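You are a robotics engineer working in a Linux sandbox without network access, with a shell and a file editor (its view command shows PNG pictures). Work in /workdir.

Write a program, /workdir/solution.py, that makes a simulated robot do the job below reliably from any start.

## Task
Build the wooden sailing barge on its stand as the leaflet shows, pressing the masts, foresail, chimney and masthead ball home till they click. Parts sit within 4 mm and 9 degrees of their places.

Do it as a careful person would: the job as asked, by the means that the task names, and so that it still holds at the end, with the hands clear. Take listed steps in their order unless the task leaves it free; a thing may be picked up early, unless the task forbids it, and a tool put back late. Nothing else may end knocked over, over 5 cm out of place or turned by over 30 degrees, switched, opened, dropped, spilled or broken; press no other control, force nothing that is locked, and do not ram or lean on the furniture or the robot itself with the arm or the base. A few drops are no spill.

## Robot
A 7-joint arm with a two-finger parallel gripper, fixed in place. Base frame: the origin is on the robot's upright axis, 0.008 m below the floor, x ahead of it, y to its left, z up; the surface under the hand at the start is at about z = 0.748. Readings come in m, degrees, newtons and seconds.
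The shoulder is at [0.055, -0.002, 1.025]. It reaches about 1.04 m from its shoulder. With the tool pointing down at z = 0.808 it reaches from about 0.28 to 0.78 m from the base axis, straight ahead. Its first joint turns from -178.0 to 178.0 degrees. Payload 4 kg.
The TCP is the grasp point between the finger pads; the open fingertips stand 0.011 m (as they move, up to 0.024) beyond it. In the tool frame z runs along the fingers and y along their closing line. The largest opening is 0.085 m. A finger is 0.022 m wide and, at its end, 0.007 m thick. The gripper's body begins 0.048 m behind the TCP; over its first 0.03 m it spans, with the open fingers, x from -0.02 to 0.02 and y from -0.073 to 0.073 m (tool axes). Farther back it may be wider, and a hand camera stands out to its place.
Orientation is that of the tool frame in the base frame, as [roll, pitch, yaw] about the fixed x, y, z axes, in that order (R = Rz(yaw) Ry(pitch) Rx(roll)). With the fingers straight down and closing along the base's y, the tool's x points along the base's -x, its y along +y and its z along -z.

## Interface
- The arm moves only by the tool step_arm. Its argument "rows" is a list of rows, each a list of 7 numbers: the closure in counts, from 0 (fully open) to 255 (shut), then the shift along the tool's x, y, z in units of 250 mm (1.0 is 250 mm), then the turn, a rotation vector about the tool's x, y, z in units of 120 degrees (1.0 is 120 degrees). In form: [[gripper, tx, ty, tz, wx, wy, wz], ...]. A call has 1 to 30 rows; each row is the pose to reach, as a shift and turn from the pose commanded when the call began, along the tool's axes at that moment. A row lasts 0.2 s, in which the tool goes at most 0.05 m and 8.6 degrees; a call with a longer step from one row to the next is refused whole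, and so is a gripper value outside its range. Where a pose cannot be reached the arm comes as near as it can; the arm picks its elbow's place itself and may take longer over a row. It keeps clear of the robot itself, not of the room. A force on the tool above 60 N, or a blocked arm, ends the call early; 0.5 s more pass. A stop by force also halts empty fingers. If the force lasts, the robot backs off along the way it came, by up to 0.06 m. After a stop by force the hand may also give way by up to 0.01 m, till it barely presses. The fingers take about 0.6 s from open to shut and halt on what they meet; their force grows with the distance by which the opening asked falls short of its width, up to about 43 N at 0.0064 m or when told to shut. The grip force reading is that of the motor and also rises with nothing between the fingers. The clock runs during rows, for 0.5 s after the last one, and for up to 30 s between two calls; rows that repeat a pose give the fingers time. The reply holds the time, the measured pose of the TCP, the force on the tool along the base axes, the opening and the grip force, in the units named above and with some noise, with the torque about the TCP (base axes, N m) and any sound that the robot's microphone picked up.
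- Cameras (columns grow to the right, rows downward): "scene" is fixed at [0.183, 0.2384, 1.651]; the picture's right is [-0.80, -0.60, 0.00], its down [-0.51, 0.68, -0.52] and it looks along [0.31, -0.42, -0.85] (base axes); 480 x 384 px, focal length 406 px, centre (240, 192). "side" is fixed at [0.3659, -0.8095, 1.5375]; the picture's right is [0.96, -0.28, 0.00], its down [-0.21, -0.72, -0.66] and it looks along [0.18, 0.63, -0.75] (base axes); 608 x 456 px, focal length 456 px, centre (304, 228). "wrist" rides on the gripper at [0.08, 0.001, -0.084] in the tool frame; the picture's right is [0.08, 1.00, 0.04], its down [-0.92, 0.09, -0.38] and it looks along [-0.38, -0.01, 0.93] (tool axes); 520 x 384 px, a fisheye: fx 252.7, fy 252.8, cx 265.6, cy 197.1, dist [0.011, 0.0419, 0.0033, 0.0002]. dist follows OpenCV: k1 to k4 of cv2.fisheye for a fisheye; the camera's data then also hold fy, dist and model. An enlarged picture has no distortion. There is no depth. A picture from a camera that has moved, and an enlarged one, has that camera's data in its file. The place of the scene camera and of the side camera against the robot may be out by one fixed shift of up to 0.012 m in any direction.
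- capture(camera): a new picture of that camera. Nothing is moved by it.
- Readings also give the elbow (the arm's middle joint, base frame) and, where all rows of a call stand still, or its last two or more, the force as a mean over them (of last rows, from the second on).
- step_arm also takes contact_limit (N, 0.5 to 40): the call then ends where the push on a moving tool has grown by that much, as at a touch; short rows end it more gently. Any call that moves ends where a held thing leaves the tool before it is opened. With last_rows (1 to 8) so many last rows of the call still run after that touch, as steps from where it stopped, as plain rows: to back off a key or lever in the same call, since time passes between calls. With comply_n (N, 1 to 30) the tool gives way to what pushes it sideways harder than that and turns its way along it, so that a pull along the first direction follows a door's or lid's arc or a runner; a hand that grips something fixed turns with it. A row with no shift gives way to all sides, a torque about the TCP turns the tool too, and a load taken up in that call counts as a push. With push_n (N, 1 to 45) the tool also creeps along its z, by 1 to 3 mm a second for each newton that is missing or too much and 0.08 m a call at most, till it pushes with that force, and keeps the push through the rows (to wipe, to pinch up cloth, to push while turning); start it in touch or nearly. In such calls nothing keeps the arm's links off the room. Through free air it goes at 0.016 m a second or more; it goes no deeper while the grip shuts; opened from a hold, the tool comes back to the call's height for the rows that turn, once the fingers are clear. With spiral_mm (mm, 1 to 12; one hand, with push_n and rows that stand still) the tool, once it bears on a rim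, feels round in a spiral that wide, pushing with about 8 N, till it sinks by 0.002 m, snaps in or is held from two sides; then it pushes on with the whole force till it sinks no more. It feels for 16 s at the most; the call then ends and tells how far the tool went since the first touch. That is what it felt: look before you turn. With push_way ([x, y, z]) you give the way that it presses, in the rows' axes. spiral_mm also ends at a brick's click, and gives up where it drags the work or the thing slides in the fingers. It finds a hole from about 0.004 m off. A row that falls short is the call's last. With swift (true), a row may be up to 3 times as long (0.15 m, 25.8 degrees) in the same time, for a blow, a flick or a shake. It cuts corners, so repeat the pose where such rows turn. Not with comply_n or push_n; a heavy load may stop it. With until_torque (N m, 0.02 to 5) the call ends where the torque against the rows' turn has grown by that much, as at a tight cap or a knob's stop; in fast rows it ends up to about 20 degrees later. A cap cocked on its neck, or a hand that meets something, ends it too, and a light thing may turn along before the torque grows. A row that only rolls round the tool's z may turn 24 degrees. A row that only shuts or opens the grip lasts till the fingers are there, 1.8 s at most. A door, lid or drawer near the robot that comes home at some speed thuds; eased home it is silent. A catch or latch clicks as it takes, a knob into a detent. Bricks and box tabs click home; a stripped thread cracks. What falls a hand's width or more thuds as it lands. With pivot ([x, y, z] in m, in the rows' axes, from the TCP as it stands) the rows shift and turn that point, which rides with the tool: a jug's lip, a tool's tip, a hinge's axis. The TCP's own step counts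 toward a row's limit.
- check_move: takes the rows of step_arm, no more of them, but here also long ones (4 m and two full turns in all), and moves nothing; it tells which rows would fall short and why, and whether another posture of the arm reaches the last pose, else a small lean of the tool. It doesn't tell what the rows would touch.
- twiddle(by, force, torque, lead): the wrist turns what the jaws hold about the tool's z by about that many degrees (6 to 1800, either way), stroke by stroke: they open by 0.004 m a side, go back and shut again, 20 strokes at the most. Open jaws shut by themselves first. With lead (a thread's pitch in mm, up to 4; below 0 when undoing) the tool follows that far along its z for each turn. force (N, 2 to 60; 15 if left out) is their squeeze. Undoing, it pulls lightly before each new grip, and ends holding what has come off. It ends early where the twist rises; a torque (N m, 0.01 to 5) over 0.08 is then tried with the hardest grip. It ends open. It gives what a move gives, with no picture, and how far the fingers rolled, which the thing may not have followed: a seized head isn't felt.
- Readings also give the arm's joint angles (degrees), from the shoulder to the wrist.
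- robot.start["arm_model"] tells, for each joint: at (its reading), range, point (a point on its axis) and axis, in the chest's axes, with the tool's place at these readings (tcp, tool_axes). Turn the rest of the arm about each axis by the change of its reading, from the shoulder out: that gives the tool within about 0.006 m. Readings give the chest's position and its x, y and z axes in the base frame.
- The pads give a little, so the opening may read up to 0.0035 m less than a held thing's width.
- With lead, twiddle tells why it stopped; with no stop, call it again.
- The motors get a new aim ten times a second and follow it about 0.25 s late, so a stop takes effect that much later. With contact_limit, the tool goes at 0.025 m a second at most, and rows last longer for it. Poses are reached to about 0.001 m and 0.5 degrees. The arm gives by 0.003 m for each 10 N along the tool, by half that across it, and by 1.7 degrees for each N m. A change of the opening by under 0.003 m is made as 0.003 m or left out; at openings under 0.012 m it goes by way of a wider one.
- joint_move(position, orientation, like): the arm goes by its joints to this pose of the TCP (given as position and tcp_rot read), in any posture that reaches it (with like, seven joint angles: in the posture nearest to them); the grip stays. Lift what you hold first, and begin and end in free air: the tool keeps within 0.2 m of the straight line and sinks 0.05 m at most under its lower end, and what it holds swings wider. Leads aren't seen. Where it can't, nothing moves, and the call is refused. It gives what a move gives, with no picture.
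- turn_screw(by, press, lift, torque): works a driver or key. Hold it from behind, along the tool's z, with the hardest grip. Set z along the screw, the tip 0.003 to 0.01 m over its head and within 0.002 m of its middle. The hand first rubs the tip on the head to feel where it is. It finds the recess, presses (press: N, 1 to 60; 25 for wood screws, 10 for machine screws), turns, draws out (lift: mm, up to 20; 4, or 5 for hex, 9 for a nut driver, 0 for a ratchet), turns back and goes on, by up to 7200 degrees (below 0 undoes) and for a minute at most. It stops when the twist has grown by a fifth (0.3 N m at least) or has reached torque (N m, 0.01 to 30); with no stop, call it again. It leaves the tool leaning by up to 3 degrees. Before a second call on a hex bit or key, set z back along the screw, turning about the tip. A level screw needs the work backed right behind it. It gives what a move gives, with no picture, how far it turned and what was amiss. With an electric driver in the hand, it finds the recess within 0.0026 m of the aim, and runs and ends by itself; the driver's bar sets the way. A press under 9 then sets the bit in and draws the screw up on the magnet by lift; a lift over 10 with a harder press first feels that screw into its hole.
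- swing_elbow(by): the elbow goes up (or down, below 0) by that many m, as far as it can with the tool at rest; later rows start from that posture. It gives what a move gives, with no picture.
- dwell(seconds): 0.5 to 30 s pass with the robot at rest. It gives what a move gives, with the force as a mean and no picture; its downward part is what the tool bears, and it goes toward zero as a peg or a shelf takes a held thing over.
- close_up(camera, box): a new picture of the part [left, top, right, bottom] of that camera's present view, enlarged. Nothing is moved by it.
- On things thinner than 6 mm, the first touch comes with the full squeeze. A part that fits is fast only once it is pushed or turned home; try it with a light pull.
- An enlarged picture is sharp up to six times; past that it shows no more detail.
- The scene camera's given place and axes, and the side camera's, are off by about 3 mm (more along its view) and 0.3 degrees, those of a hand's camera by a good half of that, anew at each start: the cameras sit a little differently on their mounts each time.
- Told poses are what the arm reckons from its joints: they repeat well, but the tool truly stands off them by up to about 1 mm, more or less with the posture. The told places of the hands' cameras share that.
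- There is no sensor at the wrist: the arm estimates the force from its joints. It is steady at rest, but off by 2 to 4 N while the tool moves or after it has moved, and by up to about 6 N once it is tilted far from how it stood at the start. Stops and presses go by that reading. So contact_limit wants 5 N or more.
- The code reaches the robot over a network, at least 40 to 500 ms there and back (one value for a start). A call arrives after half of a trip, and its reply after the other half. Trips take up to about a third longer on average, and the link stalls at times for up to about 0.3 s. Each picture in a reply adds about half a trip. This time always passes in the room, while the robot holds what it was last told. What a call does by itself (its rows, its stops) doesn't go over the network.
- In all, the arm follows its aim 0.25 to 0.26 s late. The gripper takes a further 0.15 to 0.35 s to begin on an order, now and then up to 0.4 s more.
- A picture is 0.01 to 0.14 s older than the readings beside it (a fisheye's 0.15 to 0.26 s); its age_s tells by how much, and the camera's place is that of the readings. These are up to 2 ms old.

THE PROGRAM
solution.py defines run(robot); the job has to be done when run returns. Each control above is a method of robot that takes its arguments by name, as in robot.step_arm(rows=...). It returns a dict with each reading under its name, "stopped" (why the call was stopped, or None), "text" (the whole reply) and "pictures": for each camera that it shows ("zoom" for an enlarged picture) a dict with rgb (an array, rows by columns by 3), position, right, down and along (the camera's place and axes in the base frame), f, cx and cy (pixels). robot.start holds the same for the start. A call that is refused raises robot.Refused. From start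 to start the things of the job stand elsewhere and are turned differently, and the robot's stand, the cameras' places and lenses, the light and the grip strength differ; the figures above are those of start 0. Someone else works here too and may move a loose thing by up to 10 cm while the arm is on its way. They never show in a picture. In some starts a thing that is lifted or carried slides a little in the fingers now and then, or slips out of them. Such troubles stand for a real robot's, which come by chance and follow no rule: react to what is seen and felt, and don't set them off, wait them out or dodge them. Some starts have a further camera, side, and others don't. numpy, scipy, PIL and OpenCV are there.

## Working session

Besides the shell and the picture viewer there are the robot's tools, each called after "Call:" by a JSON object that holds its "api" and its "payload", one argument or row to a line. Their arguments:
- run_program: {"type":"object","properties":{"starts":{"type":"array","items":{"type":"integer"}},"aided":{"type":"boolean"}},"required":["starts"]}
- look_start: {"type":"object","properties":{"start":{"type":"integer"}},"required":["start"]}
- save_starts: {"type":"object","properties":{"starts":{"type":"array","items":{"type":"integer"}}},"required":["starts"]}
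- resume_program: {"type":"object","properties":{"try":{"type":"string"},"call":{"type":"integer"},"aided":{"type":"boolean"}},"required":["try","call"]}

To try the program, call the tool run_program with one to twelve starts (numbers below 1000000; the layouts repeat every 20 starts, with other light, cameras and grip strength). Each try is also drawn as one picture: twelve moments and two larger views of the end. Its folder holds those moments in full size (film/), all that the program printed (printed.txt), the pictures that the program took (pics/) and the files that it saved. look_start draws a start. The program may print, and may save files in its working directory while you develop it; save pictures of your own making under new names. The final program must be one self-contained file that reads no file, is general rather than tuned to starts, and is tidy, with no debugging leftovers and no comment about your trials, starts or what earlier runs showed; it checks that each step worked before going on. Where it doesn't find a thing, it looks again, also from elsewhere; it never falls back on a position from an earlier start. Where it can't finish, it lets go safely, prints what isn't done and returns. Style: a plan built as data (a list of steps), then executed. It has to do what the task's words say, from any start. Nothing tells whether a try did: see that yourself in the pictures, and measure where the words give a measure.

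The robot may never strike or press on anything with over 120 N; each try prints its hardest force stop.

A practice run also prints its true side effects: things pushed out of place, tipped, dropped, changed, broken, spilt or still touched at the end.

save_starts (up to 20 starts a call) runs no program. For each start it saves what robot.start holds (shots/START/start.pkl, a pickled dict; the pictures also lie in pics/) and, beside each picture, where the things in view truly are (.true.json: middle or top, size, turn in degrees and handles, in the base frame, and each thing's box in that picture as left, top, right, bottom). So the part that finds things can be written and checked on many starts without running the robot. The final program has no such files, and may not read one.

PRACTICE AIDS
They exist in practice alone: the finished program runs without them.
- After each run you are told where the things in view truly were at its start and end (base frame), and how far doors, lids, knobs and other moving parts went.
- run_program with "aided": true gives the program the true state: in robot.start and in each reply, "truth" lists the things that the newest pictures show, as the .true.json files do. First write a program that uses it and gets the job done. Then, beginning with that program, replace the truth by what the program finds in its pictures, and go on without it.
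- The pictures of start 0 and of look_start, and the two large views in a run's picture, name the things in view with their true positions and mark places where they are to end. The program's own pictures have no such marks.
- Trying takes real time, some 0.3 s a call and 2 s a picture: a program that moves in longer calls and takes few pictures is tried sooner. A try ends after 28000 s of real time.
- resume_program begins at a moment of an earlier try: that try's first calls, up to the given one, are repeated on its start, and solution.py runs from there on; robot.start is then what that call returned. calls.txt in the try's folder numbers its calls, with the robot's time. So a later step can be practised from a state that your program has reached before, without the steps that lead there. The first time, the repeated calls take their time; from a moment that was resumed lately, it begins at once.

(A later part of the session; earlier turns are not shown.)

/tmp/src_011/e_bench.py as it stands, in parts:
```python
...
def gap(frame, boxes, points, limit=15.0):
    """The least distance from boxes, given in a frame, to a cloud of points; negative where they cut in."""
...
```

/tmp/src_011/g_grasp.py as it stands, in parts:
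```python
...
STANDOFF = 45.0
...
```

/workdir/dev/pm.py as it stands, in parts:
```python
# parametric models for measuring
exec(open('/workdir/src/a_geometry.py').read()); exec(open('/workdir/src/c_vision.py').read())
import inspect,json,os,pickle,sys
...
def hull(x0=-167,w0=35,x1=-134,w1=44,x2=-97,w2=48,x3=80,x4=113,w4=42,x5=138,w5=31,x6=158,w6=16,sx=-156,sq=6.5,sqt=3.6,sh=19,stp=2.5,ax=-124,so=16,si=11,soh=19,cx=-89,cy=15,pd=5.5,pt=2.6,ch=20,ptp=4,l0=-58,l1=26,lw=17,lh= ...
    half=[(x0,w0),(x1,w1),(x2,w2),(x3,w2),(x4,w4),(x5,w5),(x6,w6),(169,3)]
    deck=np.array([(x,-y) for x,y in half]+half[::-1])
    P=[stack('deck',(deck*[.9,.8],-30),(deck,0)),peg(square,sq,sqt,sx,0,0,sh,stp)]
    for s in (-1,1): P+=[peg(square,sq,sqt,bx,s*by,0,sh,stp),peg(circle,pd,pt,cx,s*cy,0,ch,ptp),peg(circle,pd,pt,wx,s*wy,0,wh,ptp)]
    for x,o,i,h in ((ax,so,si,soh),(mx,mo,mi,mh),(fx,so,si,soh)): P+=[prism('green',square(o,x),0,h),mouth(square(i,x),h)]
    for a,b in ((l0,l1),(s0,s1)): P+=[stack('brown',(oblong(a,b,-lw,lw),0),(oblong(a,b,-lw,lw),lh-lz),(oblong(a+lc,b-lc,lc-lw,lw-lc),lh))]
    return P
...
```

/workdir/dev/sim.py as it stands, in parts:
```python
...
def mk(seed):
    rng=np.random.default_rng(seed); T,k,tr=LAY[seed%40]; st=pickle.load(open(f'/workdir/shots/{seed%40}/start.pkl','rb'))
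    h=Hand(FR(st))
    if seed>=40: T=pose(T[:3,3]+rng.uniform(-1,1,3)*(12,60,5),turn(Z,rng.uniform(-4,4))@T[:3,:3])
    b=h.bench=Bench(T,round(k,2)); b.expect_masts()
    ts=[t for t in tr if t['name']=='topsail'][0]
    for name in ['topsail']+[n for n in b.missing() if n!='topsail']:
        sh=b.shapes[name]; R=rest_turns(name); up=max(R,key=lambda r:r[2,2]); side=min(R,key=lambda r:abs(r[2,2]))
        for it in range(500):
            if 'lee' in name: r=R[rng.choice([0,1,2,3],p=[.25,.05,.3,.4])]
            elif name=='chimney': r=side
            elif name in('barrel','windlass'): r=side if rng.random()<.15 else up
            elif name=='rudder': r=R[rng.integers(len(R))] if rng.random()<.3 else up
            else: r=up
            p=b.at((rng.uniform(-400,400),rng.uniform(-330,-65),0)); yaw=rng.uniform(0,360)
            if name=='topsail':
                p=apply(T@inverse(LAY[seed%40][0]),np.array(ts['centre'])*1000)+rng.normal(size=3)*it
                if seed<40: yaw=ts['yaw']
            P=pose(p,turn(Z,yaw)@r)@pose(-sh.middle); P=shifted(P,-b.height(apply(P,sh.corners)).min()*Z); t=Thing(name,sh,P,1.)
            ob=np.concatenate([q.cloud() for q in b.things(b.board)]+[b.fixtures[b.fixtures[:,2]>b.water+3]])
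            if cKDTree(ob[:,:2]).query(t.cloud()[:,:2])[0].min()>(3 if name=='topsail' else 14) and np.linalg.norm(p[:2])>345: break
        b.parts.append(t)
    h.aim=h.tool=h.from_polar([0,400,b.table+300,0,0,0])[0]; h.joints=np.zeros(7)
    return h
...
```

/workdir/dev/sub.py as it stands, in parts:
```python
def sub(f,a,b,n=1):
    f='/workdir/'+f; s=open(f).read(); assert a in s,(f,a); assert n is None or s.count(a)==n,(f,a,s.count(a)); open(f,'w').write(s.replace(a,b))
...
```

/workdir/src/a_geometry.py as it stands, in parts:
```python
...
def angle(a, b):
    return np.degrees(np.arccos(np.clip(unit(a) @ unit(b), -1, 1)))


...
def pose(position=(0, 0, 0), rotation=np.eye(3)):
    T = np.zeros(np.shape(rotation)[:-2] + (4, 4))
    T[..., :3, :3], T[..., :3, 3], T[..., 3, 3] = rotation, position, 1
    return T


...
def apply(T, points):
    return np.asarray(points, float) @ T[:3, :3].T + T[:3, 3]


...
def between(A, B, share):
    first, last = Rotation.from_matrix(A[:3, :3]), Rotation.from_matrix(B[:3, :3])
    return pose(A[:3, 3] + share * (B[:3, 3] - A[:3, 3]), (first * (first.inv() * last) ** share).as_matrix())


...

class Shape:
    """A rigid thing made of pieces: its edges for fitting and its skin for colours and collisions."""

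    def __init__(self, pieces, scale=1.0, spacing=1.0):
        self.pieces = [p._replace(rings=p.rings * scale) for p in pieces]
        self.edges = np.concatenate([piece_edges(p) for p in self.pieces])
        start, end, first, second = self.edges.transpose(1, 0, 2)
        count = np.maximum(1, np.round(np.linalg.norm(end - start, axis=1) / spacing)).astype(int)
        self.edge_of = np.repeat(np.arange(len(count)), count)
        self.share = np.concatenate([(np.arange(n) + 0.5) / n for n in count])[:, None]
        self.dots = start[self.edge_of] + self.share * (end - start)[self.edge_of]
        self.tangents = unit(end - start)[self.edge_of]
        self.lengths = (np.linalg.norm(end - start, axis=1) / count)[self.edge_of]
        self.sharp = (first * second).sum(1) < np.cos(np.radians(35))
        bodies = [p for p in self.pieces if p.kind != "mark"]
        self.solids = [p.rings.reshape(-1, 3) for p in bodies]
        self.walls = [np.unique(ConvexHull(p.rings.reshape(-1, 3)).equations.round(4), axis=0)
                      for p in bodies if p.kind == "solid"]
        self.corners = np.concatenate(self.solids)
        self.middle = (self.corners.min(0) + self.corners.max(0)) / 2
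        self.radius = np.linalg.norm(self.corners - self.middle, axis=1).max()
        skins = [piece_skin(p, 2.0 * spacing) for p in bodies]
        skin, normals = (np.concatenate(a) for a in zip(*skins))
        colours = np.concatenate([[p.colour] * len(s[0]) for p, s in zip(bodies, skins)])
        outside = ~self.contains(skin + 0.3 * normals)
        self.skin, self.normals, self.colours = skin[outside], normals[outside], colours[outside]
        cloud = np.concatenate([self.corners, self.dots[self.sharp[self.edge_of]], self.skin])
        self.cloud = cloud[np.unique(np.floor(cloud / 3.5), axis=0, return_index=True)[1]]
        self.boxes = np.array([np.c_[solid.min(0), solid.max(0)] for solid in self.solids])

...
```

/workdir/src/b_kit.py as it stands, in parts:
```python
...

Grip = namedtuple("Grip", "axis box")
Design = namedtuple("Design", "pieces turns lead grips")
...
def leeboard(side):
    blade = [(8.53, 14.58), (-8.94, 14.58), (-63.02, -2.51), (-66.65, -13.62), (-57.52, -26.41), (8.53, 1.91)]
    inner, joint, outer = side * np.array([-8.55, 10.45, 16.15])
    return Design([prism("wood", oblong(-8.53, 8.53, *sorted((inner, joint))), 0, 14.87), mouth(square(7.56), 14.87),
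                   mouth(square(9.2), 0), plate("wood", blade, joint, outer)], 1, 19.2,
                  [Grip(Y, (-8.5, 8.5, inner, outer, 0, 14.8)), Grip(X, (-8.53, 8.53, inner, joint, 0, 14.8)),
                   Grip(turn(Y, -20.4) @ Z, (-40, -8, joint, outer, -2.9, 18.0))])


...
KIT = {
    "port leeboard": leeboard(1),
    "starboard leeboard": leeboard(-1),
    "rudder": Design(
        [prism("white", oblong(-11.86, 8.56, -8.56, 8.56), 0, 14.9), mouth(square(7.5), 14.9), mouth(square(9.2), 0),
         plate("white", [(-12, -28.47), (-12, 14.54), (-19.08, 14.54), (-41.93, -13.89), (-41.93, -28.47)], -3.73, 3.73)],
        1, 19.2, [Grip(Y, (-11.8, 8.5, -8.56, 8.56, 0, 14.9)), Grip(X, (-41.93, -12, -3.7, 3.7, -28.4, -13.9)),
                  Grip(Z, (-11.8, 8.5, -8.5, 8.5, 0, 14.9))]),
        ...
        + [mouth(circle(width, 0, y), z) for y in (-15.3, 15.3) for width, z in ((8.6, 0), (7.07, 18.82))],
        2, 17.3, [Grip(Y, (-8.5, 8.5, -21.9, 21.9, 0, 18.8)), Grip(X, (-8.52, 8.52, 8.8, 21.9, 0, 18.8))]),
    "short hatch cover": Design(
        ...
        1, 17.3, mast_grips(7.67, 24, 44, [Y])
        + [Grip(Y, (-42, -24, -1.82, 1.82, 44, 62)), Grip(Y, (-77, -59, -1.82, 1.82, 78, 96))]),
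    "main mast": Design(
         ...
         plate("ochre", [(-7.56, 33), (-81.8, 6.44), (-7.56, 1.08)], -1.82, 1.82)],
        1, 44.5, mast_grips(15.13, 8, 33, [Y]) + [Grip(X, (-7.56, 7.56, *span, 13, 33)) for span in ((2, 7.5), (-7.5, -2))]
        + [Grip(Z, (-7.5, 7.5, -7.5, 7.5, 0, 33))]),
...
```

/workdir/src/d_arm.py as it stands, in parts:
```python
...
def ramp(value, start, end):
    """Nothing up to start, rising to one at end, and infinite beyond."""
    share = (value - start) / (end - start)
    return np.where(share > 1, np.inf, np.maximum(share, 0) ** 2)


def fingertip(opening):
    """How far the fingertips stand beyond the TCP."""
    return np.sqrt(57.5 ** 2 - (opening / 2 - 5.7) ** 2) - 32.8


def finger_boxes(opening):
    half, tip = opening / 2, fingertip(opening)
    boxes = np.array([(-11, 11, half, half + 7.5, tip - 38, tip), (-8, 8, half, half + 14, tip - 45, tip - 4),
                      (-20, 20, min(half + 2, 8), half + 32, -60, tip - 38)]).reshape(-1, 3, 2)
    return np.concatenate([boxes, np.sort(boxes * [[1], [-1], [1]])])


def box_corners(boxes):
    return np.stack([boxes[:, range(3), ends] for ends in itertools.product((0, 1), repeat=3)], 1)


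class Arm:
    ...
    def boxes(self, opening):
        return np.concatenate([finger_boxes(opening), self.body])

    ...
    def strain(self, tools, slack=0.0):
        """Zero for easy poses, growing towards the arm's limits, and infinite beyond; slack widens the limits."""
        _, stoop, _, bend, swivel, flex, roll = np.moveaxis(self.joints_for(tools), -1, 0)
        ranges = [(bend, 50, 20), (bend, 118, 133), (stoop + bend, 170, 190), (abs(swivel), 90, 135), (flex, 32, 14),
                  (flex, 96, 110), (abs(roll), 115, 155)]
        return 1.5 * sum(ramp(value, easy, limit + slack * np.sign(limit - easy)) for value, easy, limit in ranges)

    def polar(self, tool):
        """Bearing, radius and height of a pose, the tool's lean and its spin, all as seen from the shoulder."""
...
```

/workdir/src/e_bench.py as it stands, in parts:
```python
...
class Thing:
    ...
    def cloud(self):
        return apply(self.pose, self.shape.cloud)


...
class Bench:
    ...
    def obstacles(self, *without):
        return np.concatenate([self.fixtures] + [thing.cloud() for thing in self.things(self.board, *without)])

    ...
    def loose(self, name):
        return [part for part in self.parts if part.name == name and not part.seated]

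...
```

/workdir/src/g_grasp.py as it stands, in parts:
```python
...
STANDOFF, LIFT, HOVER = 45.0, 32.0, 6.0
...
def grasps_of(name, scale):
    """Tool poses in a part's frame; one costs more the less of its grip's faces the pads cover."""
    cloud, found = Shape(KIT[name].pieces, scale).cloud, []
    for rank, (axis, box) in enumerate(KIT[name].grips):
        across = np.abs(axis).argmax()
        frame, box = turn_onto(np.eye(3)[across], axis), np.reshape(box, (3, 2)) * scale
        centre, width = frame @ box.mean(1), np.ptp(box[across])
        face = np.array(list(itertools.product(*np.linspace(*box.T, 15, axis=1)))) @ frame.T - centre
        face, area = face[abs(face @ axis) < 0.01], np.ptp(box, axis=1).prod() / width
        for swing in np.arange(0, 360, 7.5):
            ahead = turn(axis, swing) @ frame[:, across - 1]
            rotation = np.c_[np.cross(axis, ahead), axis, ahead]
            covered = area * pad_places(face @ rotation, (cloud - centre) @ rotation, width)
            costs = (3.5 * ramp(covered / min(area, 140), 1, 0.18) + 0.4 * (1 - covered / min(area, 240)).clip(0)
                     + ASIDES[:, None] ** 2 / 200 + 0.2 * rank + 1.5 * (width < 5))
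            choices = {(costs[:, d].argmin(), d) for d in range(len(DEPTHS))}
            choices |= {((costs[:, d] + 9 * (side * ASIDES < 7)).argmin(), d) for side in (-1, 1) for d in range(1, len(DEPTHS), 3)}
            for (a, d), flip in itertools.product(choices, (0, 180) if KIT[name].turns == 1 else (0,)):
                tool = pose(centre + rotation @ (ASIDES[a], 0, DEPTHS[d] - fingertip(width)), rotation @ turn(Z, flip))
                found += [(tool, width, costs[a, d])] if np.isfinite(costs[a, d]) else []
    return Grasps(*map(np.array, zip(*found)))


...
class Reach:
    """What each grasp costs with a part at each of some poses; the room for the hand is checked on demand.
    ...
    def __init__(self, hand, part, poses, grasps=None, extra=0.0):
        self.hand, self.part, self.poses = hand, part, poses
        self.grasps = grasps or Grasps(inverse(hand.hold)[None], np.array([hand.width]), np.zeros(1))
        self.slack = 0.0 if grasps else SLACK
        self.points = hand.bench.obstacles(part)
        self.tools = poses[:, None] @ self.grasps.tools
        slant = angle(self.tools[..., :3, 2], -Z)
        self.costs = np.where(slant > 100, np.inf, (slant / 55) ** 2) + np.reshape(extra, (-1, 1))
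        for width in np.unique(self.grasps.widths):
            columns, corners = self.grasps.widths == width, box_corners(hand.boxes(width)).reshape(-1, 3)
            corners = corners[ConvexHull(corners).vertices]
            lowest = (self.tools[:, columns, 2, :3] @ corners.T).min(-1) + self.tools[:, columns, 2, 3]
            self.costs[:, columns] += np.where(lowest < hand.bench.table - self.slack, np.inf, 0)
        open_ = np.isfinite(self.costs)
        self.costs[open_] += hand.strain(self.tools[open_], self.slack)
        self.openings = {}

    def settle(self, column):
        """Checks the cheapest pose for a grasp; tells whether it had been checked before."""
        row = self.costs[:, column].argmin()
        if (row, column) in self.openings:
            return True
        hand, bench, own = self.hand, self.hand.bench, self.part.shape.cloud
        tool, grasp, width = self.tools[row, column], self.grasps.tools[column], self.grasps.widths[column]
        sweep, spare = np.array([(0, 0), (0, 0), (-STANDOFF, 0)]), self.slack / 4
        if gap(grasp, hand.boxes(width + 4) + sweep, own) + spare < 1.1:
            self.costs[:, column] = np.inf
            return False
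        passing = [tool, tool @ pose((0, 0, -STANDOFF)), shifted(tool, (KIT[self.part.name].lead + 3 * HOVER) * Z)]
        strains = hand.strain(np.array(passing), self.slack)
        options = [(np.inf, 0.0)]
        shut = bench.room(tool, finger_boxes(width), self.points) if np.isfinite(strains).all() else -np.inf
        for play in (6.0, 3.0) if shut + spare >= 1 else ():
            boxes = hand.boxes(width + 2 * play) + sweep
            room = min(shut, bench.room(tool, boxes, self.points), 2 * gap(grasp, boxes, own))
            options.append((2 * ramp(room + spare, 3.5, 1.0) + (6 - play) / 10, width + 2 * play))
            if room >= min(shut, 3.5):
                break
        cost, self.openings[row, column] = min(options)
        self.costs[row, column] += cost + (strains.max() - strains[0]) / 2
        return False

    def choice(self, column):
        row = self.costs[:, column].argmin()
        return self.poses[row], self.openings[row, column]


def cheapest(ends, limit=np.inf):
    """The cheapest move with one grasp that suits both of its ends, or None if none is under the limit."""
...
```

```bash
cd /workdir && cat > /tmp/d.py <<'E'
import sys; sys.argv=['x','0','-1']
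exec(open('/workdir/dev/sim.py').read())
h=mk(0); p=h.bench.loose('topsail')[0]; g=grasps_of(p.name,h.bench.scale); r=Reach(h,p,p.pose[None],g); print(len(r.points),len(h.bench.hull.shape.cloud),len(h.bench.fixtures))
m=cheapest([r]); print(m and (m.cost,m.grasp,h.polar(m.start@m.grasp)))
r=Reach(h,p,p.pose[None],g)
c=r.costs[0]+g.costs
for k in np.argsort(c)[:400:20]:
    T=r.tools[0,k]; w=g.widths[k]; sweep=np.array([(0, 0), (0, 0), (-STANDOFF, 0)])
    print('%.1f'%c[k],g.tools[k][:3,1].round(),apply(g.tools[k],(0,0,fingertip(w))).round(),h.polar(T).round(),[round(gap(T,b[None]+sweep,r.points)) for b in h.boxes(w+6)], round(gap(g.tools[k],h.boxes(w+4)+sweep,p.shape.cloud),1))
E
python3 /tmp/d.py
```

```text
18628 6772 3592
None
0.6 [ 0. -1. -0.] [-5.  0. 12.] [ -17.  725.  792.   24.   -7. -106.] [4, 1, -8, 15, 15, 15, 9, 6, 15, 15, 15, -7] 2.0
0.7 [0. 1. 0.] [-4.  0. 11.] [-17. 726. 793.  17.  -5.  74.] [15, 15, 15, 7, 4, -7, 9, 15, 15, 15, 15, 15] 2.0
0.8 [0. 1. 0.] [-2.  0. 18.] [-17. 725. 799.  17.  -5.  74.] [15, 15, 15, 8, 5, -7, 15, 15, 15, 15, 15, 15] 2.0
0.8 [0. 1. 0.] [-1.  0. 23.] [-17. 724. 804.  24.  -7.  74.] [15, 15, 15, 6, 2, -7, 13, 15, 15, 15, 15, 15] 2.0
1.0 [0. 1. 0.] [-9.  0. 19.] [-17. 727. 799.  24.  -7.  74.] [15, 15, 15, 9, 5, -7, 13, 13, 15, 15, 15, 15] 2.0
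1.0 [ 0. -1. -0.] [-2.  0. 13.] [ -17.  726.  796.   10.   -3. -106.] [10, 6, -7, 15, 15, 15, 13, 15, 15, 15, 15, 15] 2.0
1.1 [ 0. -1. -0.] [-1.  0. 25.] [ -17.  724.  805.   24.   -7. -106.] [6, 3, -7, 15, 15, 15, 15, 15, 15, 15, 15, 1] 2.0
1.1 [0. 1. 0.] [-7.  0. 21.] [-17. 727. 802.  17.  -5.  74.] [15, 15, 15, 11, 8, -7, 15, 15, 15, 15, 15, 15] 2.0
1.2 [ 0. -1. -0.] [4. 0. 9.] [ -17.  724.  792.   10.   -3. -106.] [6, 2, -7, 15, 15, 15, 10, 15, 15, 15, 15, 15] 2.0
1.4 [ 0. -1. -0.] [-4.  0.  9.] [ -18.  723.  784.   46.  -12. -105.] [-4, -7, -17, 9, 11, 2, -18, -13, 14, -13, 15, -21] 2.0
1.5 [0. 1. 0.] [-4.  0. 27.] [-18. 724. 804.  39. -11.  75.] [15, 15, 15, 3, 0, -7, 1, 4, 15, 15, 6, 15] 2.0
1.8 [0. 1. 0.] [-2.  0. 11.] [-18. 722. 784.  53. -14.  75.] [3, 5, -3, -4, -7, -17, -22, -20, -15, 15, -14, 15] 2.0
2.1 [0. 1. 0.] [ 3.  0. 14.] [-18. 721. 789.  46. -12.  75.] [9, 11, 2, -4, -7, -16, -15, -10, 14, 15, -14, 15] 2.0
2.7 [0. 1. 0.] [-7.  0. 20.] [-18. 723. 786.  68. -18.  75.] [4, 1, -11, -4, -6, -17, -22, -41, -16, 15, -14, 15] 2.0
4.0 [0. 1. 0.] [ 6.  0. 16.] [-19. 721. 792.  46. -12.  76.] [9, 11, 2, -4, -7, -15, -13, -8, 14, 15, -12, 15] 2.0
inf [0. 0. 1.] [-0. -0. 16.] [-16. 705. 775. -38. -83.  70.] [-4, -6, -18, 2, 2, -8, -22, -41, -39, -30, -13, -20] 2.0
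inf [0. 0. 1.] [ 8.  4. 16.] [-17. 708. 775. -48. -78.  63.] [-4, -6, -18, 2, 2, -9, -22, -41, -50, -30, -14, -20] 2.0
inf [0. 1. 0.] [-2.  0. 14.] [-15. 735. 770. -90.  30.  72.] [-2, -4, -15, 4, 0, -16, -22, -34, -11, 15, -14, 15] -9.4
inf [0. 1. 0.] [-3.  0.  9.] [-16. 731. 789. -26.   8.  73.] [15, 15, 15, 15, 15, 2, -8, -1, -8, -25, 15, -15] 2.0
inf [0. 1. 0.] [10.  0. 14.] [-17. 727. 795. -26.   8.  74.] [15, 15, 15, 14, 12, 2, -2, 7, -2, -18, 15, -9] 2.0
```

```bash
cd /workdir && python3 - <<'E'
exec(open('/workdir/dev/sub.py').read())
G='src/g_grasp.py'; K='src/b_kit.py'
sub(K,'Grip = namedtuple("Grip", "axis box")','Grip = namedtuple("Grip", "axis box cost", defaults=[0.0])')
sub(K,'[Grip(X, (-7.56, 7.56, *span, 13, 33)) for span in ((2, 7.5), (-7.5, -2))]','[Grip(X, (-7.56, 7.56, *span, 16, 24), 1.5) for span in ((4.5, 7.5), (-7.5, -4.5))]')
sub(K,'44, 62))','44, 62), 1.5)'); sub(K,'78, 96))','78, 96), 1.8)')
sub(K,'inner, joint, 0, 14.8))','inner, joint, 0, 14.8), 0.2)'); sub(K,'-2.9, 18.0))','-2.9, 18.0), 0.5)')
sub(K,'-28.4, -13.9))','-28.4, -13.9), 0.5)'); sub(K,'8.8, 21.9, 0, 18.8))','8.8, 21.9, 0, 18.8), 0.3)')
sub(G,'for rank, (axis, box) in enumerate(KIT[name].grips):','for axis, box, cost in KIT[name].grips:')
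sub(G,'+ 0.2 * rank + 1.5 * (width < 5))','+ cost)')
between(G,'        self.points = hand.bench.obstacles(part)','    def choice','''        points = hand.bench.obstacles(part)
        away = np.linalg.norm(points - apply(poses[0], part.shape.middle), axis=1)
        self.close = points[away < part.shape.radius + 90]
        self.points = np.concatenate([self.close, thinned(points[away < part.shape.radius + 420], 9.0)])
        self.tools = poses[:, None] @ self.grasps.tools
        slant = angle(self.tools[..., :3, 2], -Z)
        self.costs = np.where(slant > 100, np.inf, (slant / 55) ** 2) + np.reshape(extra, (-1, 1))
        for width in np.unique(self.grasps.widths):
            columns, corners = self.grasps.widths == width, box_corners(hand.boxes(width)).reshape(-1, 3)
            corners = corners[ConvexHull(corners).vertices]
            lowest = (self.tools[:, columns, 2, :3] @ corners.T).min(-1) + self.tools[:, columns, 2, 3]
            self.costs[:, columns] += np.where(lowest < hand.bench.table - self.slack, np.inf, 0)
        tools = self.tools[np.isfinite(self.costs)]
        passing = [tools, tools @ pose((0, 0, -STANDOFF)), pose((0, 0, KIT[part.name].lead + 3 * HOVER)) @ tools]
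        self.costs[np.isfinite(self.costs)] += hand.strain(np.array(passing), self.slack).mean(0)
        self.openings = {}

    def settle(self, column):
        """Checks the cheapest pose for a grasp; tells whether it had been checked before."""
        row = self.costs[:, column].argmin()
        if (row, column) in self.openings:
            return True
        hand, bench, own = self.hand, self.hand.bench, self.part.shape.cloud
        tool, grasp, width = self.tools[row, column], self.grasps.tools[column], self.grasps.widths[column]
        sweep, spare = np.array([(0, 0), (0, 0), (-STANDOFF, 0)]), self.slack / 4
        shut = bench.room(tool, hand.body + sweep, self.points) - 3
        if shut < -11:
            self.costs[row, abs(self.grasps.tools[:, :3, :3] - grasp[:3, :3]).max((1, 2)) < 0.01] = np.inf
            return False
        shut = min(shut, bench.room(tool, finger_boxes(width), self.close), gap(grasp, hand.body + sweep, own))
        options = [(np.inf, 0.0)]
        for play in (6.0, 3.0) if shut + spare >= 1 else ():
            boxes = finger_boxes(width + 2 * play) + sweep
            room = min(shut, bench.room(tool, boxes, self.close))
            if gap(grasp, boxes, own) + spare > 1:
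                options.append((2 * ramp(room + spare, 3.5, 1.0) + (6 - play) / 10, width + 2 * play))
                if room >= min(shut, 3.5):
                    break
        cost, self.openings[row, column] = min(options)
        self.costs[row, column] += cost
        return False

''')
A='src/a_geometry.py'
sub(A,'''        cloud = np.concatenate([self.corners, self.dots[self.sharp[self.edge_of]], self.skin])
        self.cloud = cloud[np.unique(np.floor(cloud / 3.5), axis=0, return_index=True)[1]]
''','''        self.cloud = thinned(np.concatenate([self.corners, self.dots[self.sharp[self.edge_of]], self.skin]), 3.5)
''')
sub(A,'''class Shape:''','''def thinned(points, cell):
    """The first of the points in each cell of a grid."""
    return points[np.unique(np.floor(points / cell) @ (1, 1e3, 1e6), return_index=True)[1]]


class Shape:''')
sub('dev/sim.py',"r=R[rng.integers(len(R))] if rng.random()<.3 else up","r=R[rng.choice([0,0,4,5])] if rng.random()<.3 else up")
E
(timeout 570 python3 dev/sim.py 0 9 > /tmp/o0 2>&1) & (timeout 570 python3 dev/sim.py 10 19 > /tmp/o1 2>&1); wait; cat /tmp/o0 /tmp/o1
```

```text
0 takes 21 41s [('barrel', 8.2), ('barrel', 5.3), ('chimne', 5.8)] [] set/topsail: no room to grasp @take>approach>approach>plan_move up[0.1 0.  1. ] at[ 20.  81. -49.] fit/topsail: no room to grasp @take>approach>approach>plan_move up[0.1 0.  1. ] at[ 20.  81. -49.]
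1 takes 19 11s [('topsai', 5.5)] []
2 takes 19 29s [('starbo', 10.7), ('barrel', 6.1), ('chimne', 4.5)] [] fit/port leeboard: no room to grasp @take>approach>approach>plan_move up[ 0. -1.  0.] at[-329. -269.  -42.]
3 takes 21 13s [('port l', 13.1), ('port l', 8.1)] []
4 takes 19 17s [('starbo', 10.8)] []
5 takes 21 20s [('port l', 13.9), ('port l', 7.8)] []
6 takes 20 19s [('starbo', 9.5), ('barrel', 4.6)] []
7 takes 18 14s [('port l', 10.8), ('port l', 4.9)] [] fit/chimney: no room to grasp @take>approach>approach>plan_move up[0.7 0.7 0.1] at[ 137. -224.  -52.]
8 takes 21 21s [('port l', 5.0), ('chimne', 5.2), ('topsai', 8.5)] []
9 takes 21 35s [('starbo', 6.6), ('barrel', 7.0), ('barrel', 4.5), ('barrel', 7.6), ('barrel', 4.9)] []
10 takes 20 13s [('windla', 6.3)] []
11 takes 23 38s [('topsai', 6.3), ('port l', 13.9), ('port l', 9.1), ('starbo', 10.6), ('barrel', 8.0), ('barrel', 5.3)] []
12 takes 22 26s [('port l', 13.3), ('port l', 9.3), ('starbo', 7.5)] []
13 takes 17 19s [('port l', 6.6), ('chimne', 8.0)] [] fit/starboard leeboard: no room to grasp @take>approach>approach>plan_move up[ 0.3  0.  -1. ] at[ 268. -284.  -42.] fit/topsail: no room to grasp @take>approach>approach>plan_move up[0.1 0.  1. ] at[-241.  -26.  -49.]
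14 takes 19 15s [('topsai', 5.5)] []
15 takes 18 15s [] [] fit/starboard leeboard: no room to grasp @take>approach>approach>plan_move up[0. 1. 0.] at[ 283. -219.  -42.]
16 takes 21 21s [('starbo', 13.4), ('starbo', 10.6)] []
17 takes 17 14s [('topsai', 4.7)] [] fit/rudder: no room to grasp @take>approach>approach>plan_move up[ 0.  -1.   0.2] at[  69. -328.  -50.]
18 takes 19 23s [('starbo', 7.4), ('starbo', 7.4)] [] set/starboard leeboard: no clear way for @put_down>put_down>travel up[ 0.3 -1.  -0. ] at[195. -61.  -8.] fit/starboard leeboard: no clear way for @put_down>put_down>travel up[ 0.3 -1.  -0. ] at[195. -61.  22.]
19 takes 23 38s [('port l', 12.5), ('port l', 7.5), ('starbo', 9.7), ('barrel', 10.4), ('barrel', 5.6)] []
```

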